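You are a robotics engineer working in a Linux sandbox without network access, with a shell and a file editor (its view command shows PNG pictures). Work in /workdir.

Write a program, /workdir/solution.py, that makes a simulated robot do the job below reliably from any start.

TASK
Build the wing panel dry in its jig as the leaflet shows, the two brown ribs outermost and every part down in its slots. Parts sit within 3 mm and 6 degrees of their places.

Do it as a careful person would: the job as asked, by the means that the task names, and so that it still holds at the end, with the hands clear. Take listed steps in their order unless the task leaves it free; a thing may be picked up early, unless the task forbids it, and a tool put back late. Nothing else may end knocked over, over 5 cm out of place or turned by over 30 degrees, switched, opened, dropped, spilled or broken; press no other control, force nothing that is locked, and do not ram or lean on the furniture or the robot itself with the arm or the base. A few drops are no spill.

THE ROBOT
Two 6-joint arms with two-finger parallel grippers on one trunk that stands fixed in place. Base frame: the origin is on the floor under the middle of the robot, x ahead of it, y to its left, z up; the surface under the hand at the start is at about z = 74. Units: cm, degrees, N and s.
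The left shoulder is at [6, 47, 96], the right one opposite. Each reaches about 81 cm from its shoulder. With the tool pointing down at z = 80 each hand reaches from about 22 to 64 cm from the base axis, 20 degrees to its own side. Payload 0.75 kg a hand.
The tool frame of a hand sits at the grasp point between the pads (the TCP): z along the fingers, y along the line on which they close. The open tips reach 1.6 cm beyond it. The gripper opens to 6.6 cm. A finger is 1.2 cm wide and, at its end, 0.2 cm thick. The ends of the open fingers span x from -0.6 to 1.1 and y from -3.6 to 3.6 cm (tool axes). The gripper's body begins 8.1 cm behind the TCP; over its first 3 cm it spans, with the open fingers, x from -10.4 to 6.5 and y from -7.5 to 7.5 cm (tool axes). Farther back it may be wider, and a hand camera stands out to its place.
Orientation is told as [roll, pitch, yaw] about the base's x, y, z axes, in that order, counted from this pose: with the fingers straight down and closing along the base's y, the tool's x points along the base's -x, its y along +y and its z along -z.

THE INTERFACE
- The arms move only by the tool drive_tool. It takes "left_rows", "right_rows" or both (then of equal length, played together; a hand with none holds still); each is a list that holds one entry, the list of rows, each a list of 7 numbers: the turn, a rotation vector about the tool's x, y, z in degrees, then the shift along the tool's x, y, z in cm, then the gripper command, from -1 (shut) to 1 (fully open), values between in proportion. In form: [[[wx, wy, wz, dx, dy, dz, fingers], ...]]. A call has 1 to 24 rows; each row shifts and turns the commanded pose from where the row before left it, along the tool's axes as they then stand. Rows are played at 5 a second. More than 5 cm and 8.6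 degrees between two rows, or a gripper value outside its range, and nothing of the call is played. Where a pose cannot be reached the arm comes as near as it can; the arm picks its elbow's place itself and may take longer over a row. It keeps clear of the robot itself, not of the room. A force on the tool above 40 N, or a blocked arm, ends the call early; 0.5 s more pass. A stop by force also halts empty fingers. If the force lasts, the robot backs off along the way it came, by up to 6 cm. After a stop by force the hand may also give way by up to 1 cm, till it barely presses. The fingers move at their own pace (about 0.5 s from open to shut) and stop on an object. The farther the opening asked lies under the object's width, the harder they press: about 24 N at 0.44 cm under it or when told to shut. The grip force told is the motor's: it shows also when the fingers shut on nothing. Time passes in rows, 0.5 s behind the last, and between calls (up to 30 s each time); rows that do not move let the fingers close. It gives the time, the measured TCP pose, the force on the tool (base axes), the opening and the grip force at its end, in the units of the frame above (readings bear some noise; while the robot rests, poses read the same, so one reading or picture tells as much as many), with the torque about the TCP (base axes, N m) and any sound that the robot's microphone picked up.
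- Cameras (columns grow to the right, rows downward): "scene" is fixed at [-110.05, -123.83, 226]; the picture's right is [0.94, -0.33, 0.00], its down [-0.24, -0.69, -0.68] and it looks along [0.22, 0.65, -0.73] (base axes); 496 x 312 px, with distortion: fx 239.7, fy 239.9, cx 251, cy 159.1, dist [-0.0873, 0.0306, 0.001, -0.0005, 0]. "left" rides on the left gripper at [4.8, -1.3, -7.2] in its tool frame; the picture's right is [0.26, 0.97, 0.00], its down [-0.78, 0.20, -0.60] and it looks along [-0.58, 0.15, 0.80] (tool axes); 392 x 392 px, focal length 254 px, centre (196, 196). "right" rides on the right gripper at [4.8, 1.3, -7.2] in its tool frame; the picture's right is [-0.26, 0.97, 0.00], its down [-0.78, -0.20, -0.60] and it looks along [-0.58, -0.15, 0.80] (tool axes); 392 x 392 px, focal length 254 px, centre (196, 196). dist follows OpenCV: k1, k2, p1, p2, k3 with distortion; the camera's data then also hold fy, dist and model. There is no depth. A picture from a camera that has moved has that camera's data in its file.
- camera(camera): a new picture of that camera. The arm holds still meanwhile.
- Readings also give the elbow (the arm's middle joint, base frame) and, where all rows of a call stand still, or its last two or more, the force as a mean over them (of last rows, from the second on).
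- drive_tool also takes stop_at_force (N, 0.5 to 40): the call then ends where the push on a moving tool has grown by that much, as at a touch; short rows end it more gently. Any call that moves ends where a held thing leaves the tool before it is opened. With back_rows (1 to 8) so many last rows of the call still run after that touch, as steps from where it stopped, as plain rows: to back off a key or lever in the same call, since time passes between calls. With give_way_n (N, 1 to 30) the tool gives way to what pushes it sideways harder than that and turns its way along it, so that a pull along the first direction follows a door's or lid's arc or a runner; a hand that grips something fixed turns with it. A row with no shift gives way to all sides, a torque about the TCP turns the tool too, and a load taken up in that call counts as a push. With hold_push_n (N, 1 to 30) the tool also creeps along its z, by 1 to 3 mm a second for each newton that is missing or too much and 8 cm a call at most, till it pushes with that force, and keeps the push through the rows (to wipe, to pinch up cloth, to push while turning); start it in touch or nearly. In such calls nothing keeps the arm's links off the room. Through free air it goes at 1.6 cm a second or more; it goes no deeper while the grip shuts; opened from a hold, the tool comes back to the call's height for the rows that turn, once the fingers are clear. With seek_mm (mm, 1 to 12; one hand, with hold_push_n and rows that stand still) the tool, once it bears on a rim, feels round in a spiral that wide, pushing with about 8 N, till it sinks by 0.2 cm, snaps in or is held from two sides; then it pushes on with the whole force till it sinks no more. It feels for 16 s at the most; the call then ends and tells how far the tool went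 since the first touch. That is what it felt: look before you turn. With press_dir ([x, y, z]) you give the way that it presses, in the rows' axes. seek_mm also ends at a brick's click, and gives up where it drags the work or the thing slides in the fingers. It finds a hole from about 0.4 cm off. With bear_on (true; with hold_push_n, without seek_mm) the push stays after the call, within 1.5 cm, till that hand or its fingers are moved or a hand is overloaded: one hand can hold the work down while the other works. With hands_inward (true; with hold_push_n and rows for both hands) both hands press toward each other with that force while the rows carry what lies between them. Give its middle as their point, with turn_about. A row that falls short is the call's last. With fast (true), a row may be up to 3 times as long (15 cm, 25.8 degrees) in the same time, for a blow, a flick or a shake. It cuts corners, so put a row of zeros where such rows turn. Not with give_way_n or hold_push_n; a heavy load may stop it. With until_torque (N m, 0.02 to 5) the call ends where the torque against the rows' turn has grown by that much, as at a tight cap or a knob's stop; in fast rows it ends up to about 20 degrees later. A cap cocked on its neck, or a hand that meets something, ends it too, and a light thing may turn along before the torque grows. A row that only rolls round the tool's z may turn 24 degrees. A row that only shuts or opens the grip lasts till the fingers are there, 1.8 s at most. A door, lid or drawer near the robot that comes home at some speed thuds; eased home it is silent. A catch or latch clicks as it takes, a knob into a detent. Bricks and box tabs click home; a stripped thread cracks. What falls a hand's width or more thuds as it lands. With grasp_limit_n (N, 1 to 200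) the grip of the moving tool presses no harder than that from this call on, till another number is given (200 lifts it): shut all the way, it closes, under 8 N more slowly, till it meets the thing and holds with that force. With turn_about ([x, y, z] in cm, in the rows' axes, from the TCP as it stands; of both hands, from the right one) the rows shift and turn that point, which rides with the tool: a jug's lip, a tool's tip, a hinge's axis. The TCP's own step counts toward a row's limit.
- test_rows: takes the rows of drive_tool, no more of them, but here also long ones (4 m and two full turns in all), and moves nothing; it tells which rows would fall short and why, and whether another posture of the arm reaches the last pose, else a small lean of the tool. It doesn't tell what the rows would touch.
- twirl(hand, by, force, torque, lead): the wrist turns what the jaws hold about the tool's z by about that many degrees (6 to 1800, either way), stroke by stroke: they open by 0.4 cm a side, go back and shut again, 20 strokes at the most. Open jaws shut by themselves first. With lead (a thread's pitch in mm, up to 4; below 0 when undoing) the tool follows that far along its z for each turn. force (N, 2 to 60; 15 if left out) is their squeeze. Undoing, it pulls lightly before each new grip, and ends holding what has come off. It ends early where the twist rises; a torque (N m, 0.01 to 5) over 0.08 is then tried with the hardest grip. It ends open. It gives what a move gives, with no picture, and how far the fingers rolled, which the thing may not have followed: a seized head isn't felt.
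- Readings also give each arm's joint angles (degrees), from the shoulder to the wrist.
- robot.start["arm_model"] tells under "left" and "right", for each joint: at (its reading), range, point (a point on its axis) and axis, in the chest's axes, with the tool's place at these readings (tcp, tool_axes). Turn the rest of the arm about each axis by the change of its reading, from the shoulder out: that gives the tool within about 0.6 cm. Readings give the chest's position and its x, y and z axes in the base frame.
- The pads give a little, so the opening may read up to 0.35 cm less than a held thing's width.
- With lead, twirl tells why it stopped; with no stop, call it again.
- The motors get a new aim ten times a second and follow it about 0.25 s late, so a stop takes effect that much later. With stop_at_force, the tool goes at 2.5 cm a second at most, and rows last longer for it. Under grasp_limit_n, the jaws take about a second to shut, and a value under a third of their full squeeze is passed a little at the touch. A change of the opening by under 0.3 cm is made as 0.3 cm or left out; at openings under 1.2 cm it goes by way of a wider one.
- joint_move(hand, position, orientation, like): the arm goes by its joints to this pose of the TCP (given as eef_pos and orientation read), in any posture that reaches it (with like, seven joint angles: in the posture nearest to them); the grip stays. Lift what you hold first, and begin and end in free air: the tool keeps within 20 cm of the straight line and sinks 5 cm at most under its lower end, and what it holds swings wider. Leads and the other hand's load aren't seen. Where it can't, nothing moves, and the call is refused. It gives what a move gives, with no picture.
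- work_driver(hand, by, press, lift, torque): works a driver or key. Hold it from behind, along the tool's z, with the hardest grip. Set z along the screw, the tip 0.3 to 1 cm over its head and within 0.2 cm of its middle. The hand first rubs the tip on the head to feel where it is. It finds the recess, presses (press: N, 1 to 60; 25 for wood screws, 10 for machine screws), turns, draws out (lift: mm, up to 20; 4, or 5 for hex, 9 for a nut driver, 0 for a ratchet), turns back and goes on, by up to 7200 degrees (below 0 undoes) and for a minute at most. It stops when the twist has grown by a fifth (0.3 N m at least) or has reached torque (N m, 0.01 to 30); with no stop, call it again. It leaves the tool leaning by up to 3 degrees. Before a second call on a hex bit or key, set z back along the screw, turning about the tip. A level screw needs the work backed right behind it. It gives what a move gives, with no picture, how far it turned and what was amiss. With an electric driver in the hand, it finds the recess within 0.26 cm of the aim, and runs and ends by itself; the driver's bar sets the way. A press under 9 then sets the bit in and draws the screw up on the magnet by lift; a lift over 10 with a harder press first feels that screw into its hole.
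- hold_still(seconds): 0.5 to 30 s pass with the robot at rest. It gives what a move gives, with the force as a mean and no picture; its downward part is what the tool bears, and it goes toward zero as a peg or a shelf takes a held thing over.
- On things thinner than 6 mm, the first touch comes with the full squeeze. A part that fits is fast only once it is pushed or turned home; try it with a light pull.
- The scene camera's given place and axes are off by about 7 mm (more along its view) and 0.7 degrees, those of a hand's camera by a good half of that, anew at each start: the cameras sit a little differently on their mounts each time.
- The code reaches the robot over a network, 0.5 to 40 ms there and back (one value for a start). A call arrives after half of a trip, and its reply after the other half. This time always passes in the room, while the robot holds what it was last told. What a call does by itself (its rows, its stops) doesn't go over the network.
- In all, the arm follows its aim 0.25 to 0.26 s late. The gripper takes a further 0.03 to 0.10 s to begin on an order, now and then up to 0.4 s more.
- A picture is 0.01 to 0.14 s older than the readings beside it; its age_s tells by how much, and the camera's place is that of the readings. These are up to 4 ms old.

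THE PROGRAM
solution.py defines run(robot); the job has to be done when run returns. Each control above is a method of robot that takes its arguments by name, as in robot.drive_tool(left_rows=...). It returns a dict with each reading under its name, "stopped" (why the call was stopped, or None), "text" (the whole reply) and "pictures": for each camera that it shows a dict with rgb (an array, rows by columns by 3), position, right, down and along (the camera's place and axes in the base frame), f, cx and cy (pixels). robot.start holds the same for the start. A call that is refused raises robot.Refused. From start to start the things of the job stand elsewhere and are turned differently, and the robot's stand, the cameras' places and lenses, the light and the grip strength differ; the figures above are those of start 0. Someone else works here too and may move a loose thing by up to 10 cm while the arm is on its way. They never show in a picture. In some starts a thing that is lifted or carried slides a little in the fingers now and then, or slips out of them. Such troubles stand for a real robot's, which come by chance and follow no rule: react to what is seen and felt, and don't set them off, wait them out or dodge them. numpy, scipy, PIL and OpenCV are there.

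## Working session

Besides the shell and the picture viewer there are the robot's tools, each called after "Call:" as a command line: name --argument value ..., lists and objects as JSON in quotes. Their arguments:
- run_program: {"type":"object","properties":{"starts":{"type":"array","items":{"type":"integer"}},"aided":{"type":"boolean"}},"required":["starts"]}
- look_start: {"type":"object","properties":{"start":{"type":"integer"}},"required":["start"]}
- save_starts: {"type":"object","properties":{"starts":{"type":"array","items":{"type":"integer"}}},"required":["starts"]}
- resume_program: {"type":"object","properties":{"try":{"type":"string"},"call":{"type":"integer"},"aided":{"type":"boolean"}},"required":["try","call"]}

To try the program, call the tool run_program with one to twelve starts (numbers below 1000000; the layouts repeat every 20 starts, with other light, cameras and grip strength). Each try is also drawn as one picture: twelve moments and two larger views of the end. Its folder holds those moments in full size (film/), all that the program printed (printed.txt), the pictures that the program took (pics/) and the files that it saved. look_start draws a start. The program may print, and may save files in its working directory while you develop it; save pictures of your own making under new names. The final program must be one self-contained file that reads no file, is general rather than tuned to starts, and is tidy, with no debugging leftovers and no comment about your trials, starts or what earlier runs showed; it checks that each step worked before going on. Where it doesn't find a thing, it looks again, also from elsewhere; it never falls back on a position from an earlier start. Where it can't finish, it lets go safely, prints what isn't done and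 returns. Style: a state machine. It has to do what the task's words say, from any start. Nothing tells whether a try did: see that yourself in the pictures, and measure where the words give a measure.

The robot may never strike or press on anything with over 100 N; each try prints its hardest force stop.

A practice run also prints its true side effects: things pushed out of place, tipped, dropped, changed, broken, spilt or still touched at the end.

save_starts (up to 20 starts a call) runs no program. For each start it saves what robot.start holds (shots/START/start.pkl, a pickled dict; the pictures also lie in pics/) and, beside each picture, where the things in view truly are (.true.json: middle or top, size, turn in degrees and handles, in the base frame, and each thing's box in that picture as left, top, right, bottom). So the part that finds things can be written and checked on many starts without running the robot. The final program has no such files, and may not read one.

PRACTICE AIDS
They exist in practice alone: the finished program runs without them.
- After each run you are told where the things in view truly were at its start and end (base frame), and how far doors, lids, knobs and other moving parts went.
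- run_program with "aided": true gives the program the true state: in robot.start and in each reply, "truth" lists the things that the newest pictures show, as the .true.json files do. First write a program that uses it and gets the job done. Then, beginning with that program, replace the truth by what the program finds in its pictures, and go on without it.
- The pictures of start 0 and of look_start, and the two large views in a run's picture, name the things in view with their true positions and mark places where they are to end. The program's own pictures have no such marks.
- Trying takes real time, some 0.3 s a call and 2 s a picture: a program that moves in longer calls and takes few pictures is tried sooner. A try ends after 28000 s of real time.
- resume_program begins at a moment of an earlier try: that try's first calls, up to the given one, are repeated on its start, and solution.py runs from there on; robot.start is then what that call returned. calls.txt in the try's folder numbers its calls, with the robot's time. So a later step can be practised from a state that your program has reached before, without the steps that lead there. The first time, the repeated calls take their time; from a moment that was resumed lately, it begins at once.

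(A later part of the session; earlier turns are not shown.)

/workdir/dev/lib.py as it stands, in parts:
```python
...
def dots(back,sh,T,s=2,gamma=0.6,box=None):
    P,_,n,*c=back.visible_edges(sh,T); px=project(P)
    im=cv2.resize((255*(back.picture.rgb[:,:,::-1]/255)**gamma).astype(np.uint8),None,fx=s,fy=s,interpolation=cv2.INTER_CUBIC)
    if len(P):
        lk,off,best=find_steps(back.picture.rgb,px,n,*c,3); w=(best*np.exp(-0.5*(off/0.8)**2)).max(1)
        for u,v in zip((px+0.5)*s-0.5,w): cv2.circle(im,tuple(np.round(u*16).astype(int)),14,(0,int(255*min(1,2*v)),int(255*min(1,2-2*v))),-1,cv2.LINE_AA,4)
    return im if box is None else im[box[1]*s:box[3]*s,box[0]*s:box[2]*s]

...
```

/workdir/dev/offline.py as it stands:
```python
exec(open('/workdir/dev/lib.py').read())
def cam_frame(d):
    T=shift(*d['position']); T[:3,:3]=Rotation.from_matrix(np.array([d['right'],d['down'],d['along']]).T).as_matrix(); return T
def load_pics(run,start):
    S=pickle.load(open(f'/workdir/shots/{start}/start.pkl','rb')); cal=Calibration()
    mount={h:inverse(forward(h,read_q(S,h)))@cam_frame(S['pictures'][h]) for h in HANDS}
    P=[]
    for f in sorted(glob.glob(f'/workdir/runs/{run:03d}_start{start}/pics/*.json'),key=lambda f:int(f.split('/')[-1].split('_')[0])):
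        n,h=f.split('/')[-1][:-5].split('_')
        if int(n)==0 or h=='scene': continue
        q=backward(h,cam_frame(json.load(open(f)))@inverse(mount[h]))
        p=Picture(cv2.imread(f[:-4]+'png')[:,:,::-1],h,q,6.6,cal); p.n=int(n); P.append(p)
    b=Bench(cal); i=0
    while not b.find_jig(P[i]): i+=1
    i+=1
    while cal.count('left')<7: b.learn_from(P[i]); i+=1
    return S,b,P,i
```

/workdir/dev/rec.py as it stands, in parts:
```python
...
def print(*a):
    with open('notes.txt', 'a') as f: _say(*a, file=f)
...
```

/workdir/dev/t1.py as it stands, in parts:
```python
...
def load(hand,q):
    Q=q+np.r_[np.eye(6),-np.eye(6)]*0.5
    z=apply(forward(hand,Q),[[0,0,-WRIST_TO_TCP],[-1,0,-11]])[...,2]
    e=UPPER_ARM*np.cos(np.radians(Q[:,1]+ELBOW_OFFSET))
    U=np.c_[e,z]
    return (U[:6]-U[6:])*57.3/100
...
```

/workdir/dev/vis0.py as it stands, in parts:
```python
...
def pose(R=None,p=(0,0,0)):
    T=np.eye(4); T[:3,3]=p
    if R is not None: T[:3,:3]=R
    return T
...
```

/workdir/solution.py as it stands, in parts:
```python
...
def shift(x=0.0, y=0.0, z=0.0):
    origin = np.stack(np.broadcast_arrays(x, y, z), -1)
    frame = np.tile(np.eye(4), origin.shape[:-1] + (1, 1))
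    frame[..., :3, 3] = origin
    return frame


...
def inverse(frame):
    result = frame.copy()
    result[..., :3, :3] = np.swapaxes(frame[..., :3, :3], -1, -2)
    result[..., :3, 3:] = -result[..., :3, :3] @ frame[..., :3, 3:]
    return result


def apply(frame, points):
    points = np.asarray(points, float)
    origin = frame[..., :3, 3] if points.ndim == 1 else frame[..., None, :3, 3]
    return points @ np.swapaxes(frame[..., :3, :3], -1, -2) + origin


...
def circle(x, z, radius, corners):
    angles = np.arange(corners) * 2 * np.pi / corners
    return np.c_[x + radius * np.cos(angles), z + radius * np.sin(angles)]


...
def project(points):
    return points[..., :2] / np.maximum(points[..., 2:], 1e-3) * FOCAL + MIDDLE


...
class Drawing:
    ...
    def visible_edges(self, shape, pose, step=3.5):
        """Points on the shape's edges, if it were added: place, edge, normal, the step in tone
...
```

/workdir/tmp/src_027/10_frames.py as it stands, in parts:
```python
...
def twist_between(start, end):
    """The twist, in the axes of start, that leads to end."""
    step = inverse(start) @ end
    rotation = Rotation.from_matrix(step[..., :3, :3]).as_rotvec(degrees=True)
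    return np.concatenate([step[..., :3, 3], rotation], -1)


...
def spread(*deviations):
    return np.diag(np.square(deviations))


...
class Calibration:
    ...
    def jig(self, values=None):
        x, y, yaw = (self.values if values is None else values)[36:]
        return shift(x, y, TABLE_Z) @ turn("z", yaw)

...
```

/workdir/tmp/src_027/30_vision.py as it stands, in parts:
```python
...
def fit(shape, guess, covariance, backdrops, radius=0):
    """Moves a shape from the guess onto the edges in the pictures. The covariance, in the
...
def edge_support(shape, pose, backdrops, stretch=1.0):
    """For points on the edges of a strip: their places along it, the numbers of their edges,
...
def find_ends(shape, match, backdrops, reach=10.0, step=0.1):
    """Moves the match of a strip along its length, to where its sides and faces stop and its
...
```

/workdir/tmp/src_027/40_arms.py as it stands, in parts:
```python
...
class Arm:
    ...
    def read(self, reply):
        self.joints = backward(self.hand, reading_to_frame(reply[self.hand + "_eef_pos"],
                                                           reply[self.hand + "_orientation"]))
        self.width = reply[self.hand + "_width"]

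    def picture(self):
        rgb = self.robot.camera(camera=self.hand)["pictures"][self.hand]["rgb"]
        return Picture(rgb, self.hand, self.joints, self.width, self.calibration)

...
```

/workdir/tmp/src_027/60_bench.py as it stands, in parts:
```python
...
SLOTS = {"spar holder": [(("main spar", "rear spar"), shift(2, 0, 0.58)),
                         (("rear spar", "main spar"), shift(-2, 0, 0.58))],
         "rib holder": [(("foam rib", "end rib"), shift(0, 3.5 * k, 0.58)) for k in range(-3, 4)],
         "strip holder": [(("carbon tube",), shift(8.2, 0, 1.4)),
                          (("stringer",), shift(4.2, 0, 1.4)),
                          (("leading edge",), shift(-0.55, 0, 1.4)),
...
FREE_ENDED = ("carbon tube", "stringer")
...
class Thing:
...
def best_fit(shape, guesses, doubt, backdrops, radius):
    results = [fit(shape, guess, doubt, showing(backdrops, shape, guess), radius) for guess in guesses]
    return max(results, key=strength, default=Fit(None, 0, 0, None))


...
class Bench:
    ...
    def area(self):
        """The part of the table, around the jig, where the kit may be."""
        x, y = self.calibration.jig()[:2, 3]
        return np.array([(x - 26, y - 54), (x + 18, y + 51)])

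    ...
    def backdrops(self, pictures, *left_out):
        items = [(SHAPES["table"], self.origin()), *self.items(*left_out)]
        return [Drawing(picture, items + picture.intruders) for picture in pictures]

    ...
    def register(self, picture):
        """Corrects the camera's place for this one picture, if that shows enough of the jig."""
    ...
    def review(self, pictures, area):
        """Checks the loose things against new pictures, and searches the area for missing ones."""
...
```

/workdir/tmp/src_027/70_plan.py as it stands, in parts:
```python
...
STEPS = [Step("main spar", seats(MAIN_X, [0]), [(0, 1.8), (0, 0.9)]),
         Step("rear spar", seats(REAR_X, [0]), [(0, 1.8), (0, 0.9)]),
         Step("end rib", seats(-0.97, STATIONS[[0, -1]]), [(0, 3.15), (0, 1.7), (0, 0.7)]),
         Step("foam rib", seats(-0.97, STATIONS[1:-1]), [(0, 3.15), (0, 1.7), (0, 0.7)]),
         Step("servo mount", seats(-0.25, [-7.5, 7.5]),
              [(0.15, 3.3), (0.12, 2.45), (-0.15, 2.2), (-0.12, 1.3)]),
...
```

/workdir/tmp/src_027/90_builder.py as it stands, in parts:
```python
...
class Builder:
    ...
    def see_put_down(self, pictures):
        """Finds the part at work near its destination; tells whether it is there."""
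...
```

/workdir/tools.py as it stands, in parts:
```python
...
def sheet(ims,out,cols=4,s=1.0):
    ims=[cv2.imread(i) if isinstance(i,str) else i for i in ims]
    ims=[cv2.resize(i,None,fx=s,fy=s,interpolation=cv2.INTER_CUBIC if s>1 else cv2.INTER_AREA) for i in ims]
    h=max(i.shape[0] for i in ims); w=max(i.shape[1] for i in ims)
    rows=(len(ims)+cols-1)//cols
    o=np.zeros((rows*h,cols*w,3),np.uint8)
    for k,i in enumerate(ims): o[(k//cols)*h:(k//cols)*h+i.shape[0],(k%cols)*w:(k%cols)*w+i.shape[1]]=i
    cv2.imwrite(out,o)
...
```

```bash
cd /workdir && cat > dev/mk_end.py <<'E'
exec(open('/workdir/dev/offline.py').read())
for start in map(int,sys.argv[1:]):
    S,b,P,i=load_pics(27,start)
    J=b.calibration.jig()
    b.review(P[i:i+8],b.area()); b.things=[t for t in b.things if t.kind in SLOTS]
    for st in STEPS:
        for s in st.seats: t=Thing(st.kind,J@s); t.seat=s; b.things.append(t)
    b.bare=None
    pickle.dump((b,P[-4:]),open(f'/workdir/tmp/end{start}.pkl','wb'))
E
cat > dev/t_end.py <<'E'
exec(open('/workdir/dev/offline.py').read())
TRUE={136:(.07,.07),137:(.27,-.03),138:(-.03,-.03),139:(-.03,-.03),140:(-.03,.07),141:(-.23,-.13),142:(-.03,-.03),143:(.07,-.03),144:(.17,-.03),145:(.17,-.03),146:(.07,.07),147:(.17,.07)}
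for start in map(int,sys.argv[1:]):
    b,P=pickle.load(open(f'/workdir/tmp/end{start}.pkl','rb'))
    for p in P: b.register(p)
    B=object.__new__(Builder); B.bench=b; B.calibration=b.calibration
    row=[]
    for kind,tr in zip(FREE_ENDED,TRUE[start]):
        t=[t for t in b.things if t.kind==kind][0]; B.thing=t; B.seat=t.seat; seat=t.pose.copy()
        B.see_put_down(P); y=twist_between(seat,t.pose)[1]
        free=fit(t.shape,t.pose,spread(0.1,2,0.1,1,1,0.5),b.backdrops(P,t))
        each=[fit(t.shape,free.pose,spread(0.1,2,0.1,1,1,0.5),b.backdrops([p],t)) for p in P]
        row.append(f'{kind[:6]} true {tr:5.2f} seen {y:5.2f} free {twist_between(seat,free.pose)[1]:5.2f} each '+' '.join(f'{twist_between(seat,e.pose)[1]:5.2f}({e.covariance[1,1]**.5:.2f})' for e in each))
        t.pose=seat
    print(start,*row,sep=' | ')
E
dev/par dev/mk_end.py $(seq 136 147); dev/par dev/t_end.py $(seq 136 147) | sort
```

```text
136 | carbon true  0.07 seen  0.11 free  0.12 each  0.11(0.41)  0.10(0.22)  0.12(2.00)  0.14(0.11) | string true  0.07 seen  0.05 free  0.05 each  0.06(0.11) -0.02(0.27)  0.51(0.42)  0.04(0.13)
137 | carbon true  0.27 seen  0.07 free  0.26 each  0.23(0.20)  0.26(2.00)  0.26(0.20)  0.07(0.17) | string true -0.03 seen -0.07 free -0.06 each -0.01(0.24) -0.20(0.46) -0.10(0.18) -0.07(0.15)
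138 | carbon true -0.03 seen -0.02 free -0.02 each -0.02(2.00) -0.01(0.09)  0.01(0.20) -0.03(0.10) | string true -0.03 seen -0.04 free -0.04 each  0.09(0.17) -0.05(0.13) -0.06(0.24) -0.04(0.08)
139 | carbon true -0.03 seen  0.01 free  0.00 each  0.00(0.17)  0.02(0.24) -0.02(0.18)  0.00(0.24) | string true -0.03 seen -0.02 free -0.02 each -0.03(0.23) -0.03(0.22) -0.01(0.17) -0.03(0.18)
140 | carbon true -0.03 seen  0.02 free  0.04 each -0.03(0.28)  0.05(0.18)  0.04(2.00)  0.07(0.25) | string true  0.07 seen  0.03 free  0.03 each  0.02(0.25) -0.03(0.15)  0.05(0.32)  0.04(0.16)
141 | carbon true -0.23 seen -0.16 free -0.17 each -0.15(0.19) -0.19(0.12) -0.15(0.16) -0.17(2.00) | string true -0.13 seen -0.05 free -0.05 each -0.04(0.18) -0.07(0.17) -0.05(0.14) -0.04(0.10)
142 | carbon true -0.03 seen  0.01 free  0.00 each  0.00(0.15)  0.02(0.10) -0.02(0.21)  0.00(0.12) | string true -0.03 seen -0.03 free -0.04 each -0.06(0.14) -0.02(0.14) -0.04(0.20) -0.04(0.14)
143 | carbon true  0.07 seen  0.07 free  0.07 each  0.08(0.08)  0.08(0.05)  0.03(0.16)  0.11(0.39) | string true -0.03 seen  0.01 free  0.01 each  0.01(0.09)  0.06(0.09) -0.01(0.16)  0.04(0.38)
144 | carbon true  0.17 seen  0.12 free  0.12 each  0.13(0.11)  0.12(0.23)  0.10(0.18)  0.15(0.11) | string true -0.03 seen -0.05 free -0.07 each -0.03(0.14) -0.13(0.20) -0.08(0.19) -0.07(0.11)
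145 | carbon true  0.17 seen  0.16 free  0.18 each  0.20(0.20)  0.14(0.15)  0.18(0.27)  0.18(2.00) | string true -0.03 seen  0.01 free  0.01 each  0.05(0.26)  0.02(0.16)  0.00(0.13) -0.02(0.29)
146 | carbon true  0.07 seen  0.04 free  0.03 each -0.05(0.40)  0.04(0.10)  0.06(0.43)  0.03(0.15) | string true  0.07 seen  0.05 free  0.05 each  0.03(0.24)  0.06(0.10)  0.05(0.06)  0.06(0.13)
147 | carbon true  0.17 seen  0.16 free  0.16 each  0.17(0.24)  0.22(0.25)  0.18(0.15)  0.17(0.11) | string true  0.07 seen  0.07 free  0.09 each  0.06(0.16)  0.12(0.19)  0.08(0.11)  0.15(0.34)
```

```bash
cd /workdir && cmp solution.py tmp/final_027.py && echo "solution = tested build" && cat > tmp/t6.py <<'E'
exec(open('/workdir/dev/offline.py').read())
start=int(sys.argv[1]); dy=float(sys.argv[2])
b,P=pickle.load(open(f'/workdir/tmp/end{start}.pkl','rb'))
for p in P: b.register(p)
t=[t for t in b.things if t.kind=='carbon tube'][0]; seat=t.pose.copy()
rows=[]
for p,bk in zip(P,b.backdrops(P,t)):
    row=[]
    for end in (-1,1):
        c=project(apply(inverse(p.camera)@seat,[0,end*16.3,0.5])); s=8; R=20
        M=np.array([[s,0,(R-c[0])*s],[0,s,(R-c[1])*s]])
        im=cv2.warpAffine((255*(p.rgb[:,:,::-1]/255)**0.6).astype(np.uint8),M,(2*R*s,2*R*s),flags=cv2.INTER_CUBIC)
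        for y,col in ((0,(0,0,255)),(dy,(0,255,0))):
            for u in project(bk.visible_edges(t.shape,seat@shift(y=y),1.0)[0]):
                cv2.circle(im,tuple(np.round(M@[*u,1]).astype(int)),1,col,-1)
        row.append(im)
    rows.append(np.vstack(row))
cv2.imwrite('/workdir/tmp/a.png',np.hstack(rows))
E
python3 tmp/t6.py 137 0.26
```

```text
solution = tested build
```

View /workdir/tmp/a.png

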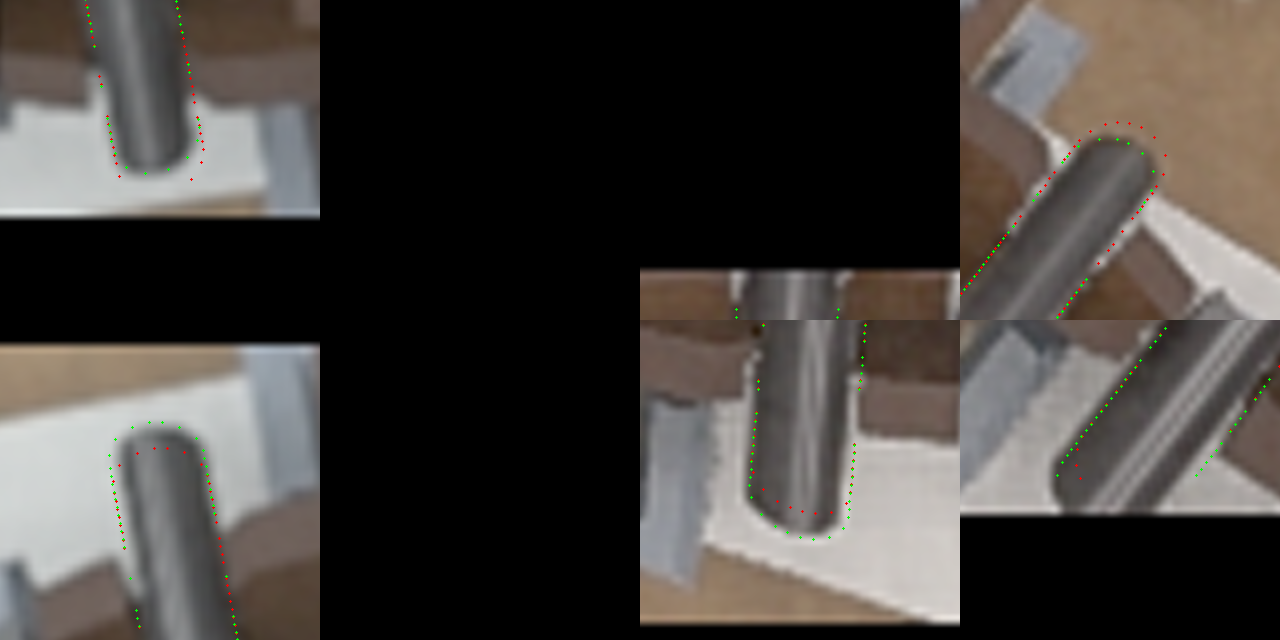

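```bash
cd /workdir && cat > tmp/t7.py <<'E'
exec(open('/workdir/dev/offline.py').read())
start=137
b,P=pickle.load(open(f'/workdir/tmp/end{start}.pkl','rb'))
for p in P: b.register(p)
t=[t for t in b.things if t.kind=='carbon tube'][0]; seat=t.pose.copy(); bk=b.backdrops(P,t); sh=t.shape
for rep in range(3):
  for rad,doubt in ((0,spread(0.15,0.15,0.15,1,1,0.7)),(10,spread(0.15,0.15,0.15,1,1,0.7)),(25,spread(0.4,0.5,0.7,5,6,2))):
    r=best_fit(sh,[seat],doubt,bk,rad); e=find_ends(sh,r,bk)
    print(rad,round(r.score,3),twist_between(seat,r.pose),np.sqrt(r.covariance[1,1]).round(2),'->',round(e.score,3),twist_between(seat,e.pose))
r=best_fit(sh,[seat],spread(0.15,0.15,0.15,1,1,0.7),bk,0)
y0=twist_between(seat,r.pose)[1]
for y in np.arange(-0.2,0.5,0.05):
    along,_,support=edge_support(sh,r.pose@shift(y=y-y0),bk); m=np.abs(along)>16.295
    f=fit(sh,r.pose@shift(y=y-y0),r.covariance+spread(0,0.2,0,0,0,0),bk)
    print(round(y,2),m.sum(),round((support-0.3)[m].sum(),1),'fit ->',twist_between(seat,f.pose)[1].round(2))
E
python3 tmp/t7.py
```

```text
0 0.296 [ 0.01  0.12  0.02  0.47  0.   -0.17] 0.1 -> 0.305 [ 0.01  0.18  0.02  0.23  0.01 -0.17]
10 0.18 [ 0.26  0.1   0.    0.49  0.09 -1.11] 0.1 -> 0.186 [ 0.26  0.14  0.01  0.42  0.08 -1.13]
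25 0.393 [ 0.52  0.17 -0.31  1.08  2.68 -0.1 ] 0.24 -> 0.379 [ 0.5   0.27 -0.34  0.94  4.35 -0.08]
0 0.296 [ 0.01  0.12  0.02  0.47  0.   -0.17] 0.1 -> 0.305 [ 0.01  0.18  0.02  0.23  0.01 -0.17]
10 0.378 [ 0.53  0.07 -0.15  0.98  0.23 -0.18] 0.11 -> 0.375 [ 0.53  0.06 -0.15  1.    0.26 -0.17]
25 0.363 [ 0.48 -0.45 -0.8   0.87  3.7  -0.11] 0.21 -> 0.369 [ 0.46 -0.53 -0.75  1.42  6.43 -0.09]
0 0.296 [ 0.01  0.12  0.02  0.47  0.   -0.17] 0.1 -> 0.305 [ 0.01  0.18  0.02  0.23  0.01 -0.17]
10 0.176 [ 0.25  0.09 -0.03  0.43  0.09 -1.1 ] 0.1 -> 0.181 [ 0.25  0.13 -0.01  0.33  0.08 -1.11]
25 0.372 [ 0.49 -0.51 -0.79  1.11  3.66 -0.07] 0.2 -> 0.373 [ 0.47 -0.54 -0.75  1.4   6.42 -0.06]
-0.2 27 2.4 fit -> 0.17
-0.15 28 5.0 fit -> 0.17
-0.1 28 7.6 fit -> 0.17
-0.05 28 10.7 fit -> 0.17
-0.0 27 13.1 fit -> 0.17
0.05 30 16.9 fit -> 0.17
0.1 31 19.4 fit -> 0.18
0.15 30 18.5 fit -> 0.18
0.2 30 17.5 fit -> 0.18
0.25 30 15.4 fit -> 0.18
0.3 29 11.4 fit -> 0.18
0.35 29 8.4 fit -> 0.18
0.4 28 4.3 fit -> 0.18
0.45 28 1.5 fit -> 0.19
```

```bash
cd /workdir && sed -n 80,120p dev/lib.py; cat > tmp/t8.py <<'E'
exec(open('/workdir/dev/offline.py').read())
start=int(sys.argv[1]); dy=float(sys.argv[2])
b,P=pickle.load(open(f'/workdir/tmp/end{start}.pkl','rb'))
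for p in P: b.register(p)
t=[t for t in b.things if t.kind=='carbon tube'][0]; seat=t.pose.copy(); bk=b.backdrops(P,t)
ims=[]
for k in bk:
    r=fit(t.shape,seat@shift(y=dy),spread(0.02,0.02,0.02,.1,.1,.1),[k]); print(k.picture.hand,r.score,r.count,twist_between(np.eye(4),k.picture.correction))
    ims.append(dots(k,t.shape,seat@shift(y=dy),s=2))
sheet(ims,'/workdir/tmp/a.png',2)
E
python3 tmp/t8.py 137 0.26
```

```text
    L,E=rd(run,start); d=glob.glob(f'/workdir/runs/{run:03d}_start{start}')[0]; S=pickle.load(open(d+'/snaps.pkl','rb'))
    j=[i for i,s in enumerate(S) if s['n']==n and s['state']==state][0]; s=S[j]; nx=S[min(j+1,len(S)-1)]
    cal=restore(E); cal.values=s['values']; b=Bench(cal); b.things=[Thing(t[0],t[1]) for t in s['things']]
    P=[p for p in pictures(L,cal) if n<p.n<=(nx['n'] if nx is not s else 10**6)]
    for p in P:
        last=[r for nm,k,r in L[:p.n] if nm!='camera' and not isinstance(r,str)][-1]; o='left' if p.hand=='right' else 'right'
        p.intruders=hand_items(cal.tool(o,read_q(last,o)),last[o+'_width']); p.last=last
    th=b.things[s['index']] if s['index'] is not None else None
    if th and s['grasp'] is not None and P: th.pose=cal.tool(s['hand'],read_q(P[0].last,s['hand']))@inverse(nx['grasp'] if nx['grasp'] is not None else s['grasp'])
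    elif th and len(nx['things'])==len(s['things']): th.pose=nx['things'][s['index']][1]
    return b,P,th,s
def dots(back,sh,T,s=2,gamma=0.6,box=None):
    P,_,n,*c=back.visible_edges(sh,T); px=project(P)
    im=cv2.resize((255*(back.picture.rgb[:,:,::-1]/255)**gamma).astype(np.uint8),None,fx=s,fy=s,interpolation=cv2.INTER_CUBIC)
    if len(P):
        lk,off,best=find_steps(back.picture.rgb,px,n,*c,3); w=(best*np.exp(-0.5*(off/0.8)**2)).max(1)
        for u,v in zip((px+0.5)*s-0.5,w): cv2.circle(im,tuple(np.round(u*16).astype(int)),14,(0,int(255*min(1,2*v)),int(255*min(1,2-2*v))),-1,cv2.LINE_AA,4)
    return im if box is None else im[box[1]*s:box[3]*s,box[0]*s:box[2]*s]

def joint_log(L):
    """(n, hand, start measured, commands[], end measured, reply) for drive calls"""
    cmd={}; last=L[0][2]; out=[]
    for n,(name,k,r) in enumerate(L):
        if isinstance(r,str) or name in('camera','start'): continue
        if name=='joint_move': cmd[k['hand']]=reading_to_frame(k['position'],k['orientation'])
        if name=='drive_tool':
            for h in HANDS:
                if h+'_rows' in k:
                    T=cmd[h]; Q=[backward(h,T)]
                    for row in k[h+'_rows'][0]: T=T@from_twist(np.round(row[3:6]+row[:3],2)); Q.append(backward(h,T))
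                    cmd[h]=T if not r['stopped'] else forward(h,read_q(r,h)); out.append((n,h,read_q(last,h),np.array(Q),read_q(r,h),r))
        last=r
    return out

class FakeRobot:
    class Refused(Exception): pass
    def __init__(s,start): s.start=start
def builder_at(run,start,state,n):
    """a Builder as it was when that state began"""
    L,E=rd(run,start); d=glob.glob(f'/workdir/runs/{run:03d}_start{start}')[0]; S=pickle.load(open(d+'/snaps.pkl','rb'))
    s=[s for s in S if s['n']==n and s['state']==state][0]
right 0.25364094489538247 197 [-0.02 -0.    0.05 -0.2  -0.18 -0.19]
right 0.4574706726008756 20 [-0.    0.02 -0.07 -0.03  0.02  0.02]
left 0.38741028478676043 120 [ 0.   -0.02 -0.04  0.06  0.01 -0.07]
left 0.27026853770898523 187 [-0.03 -0.04 -0.06  0.18  0.01 -0.02]
```

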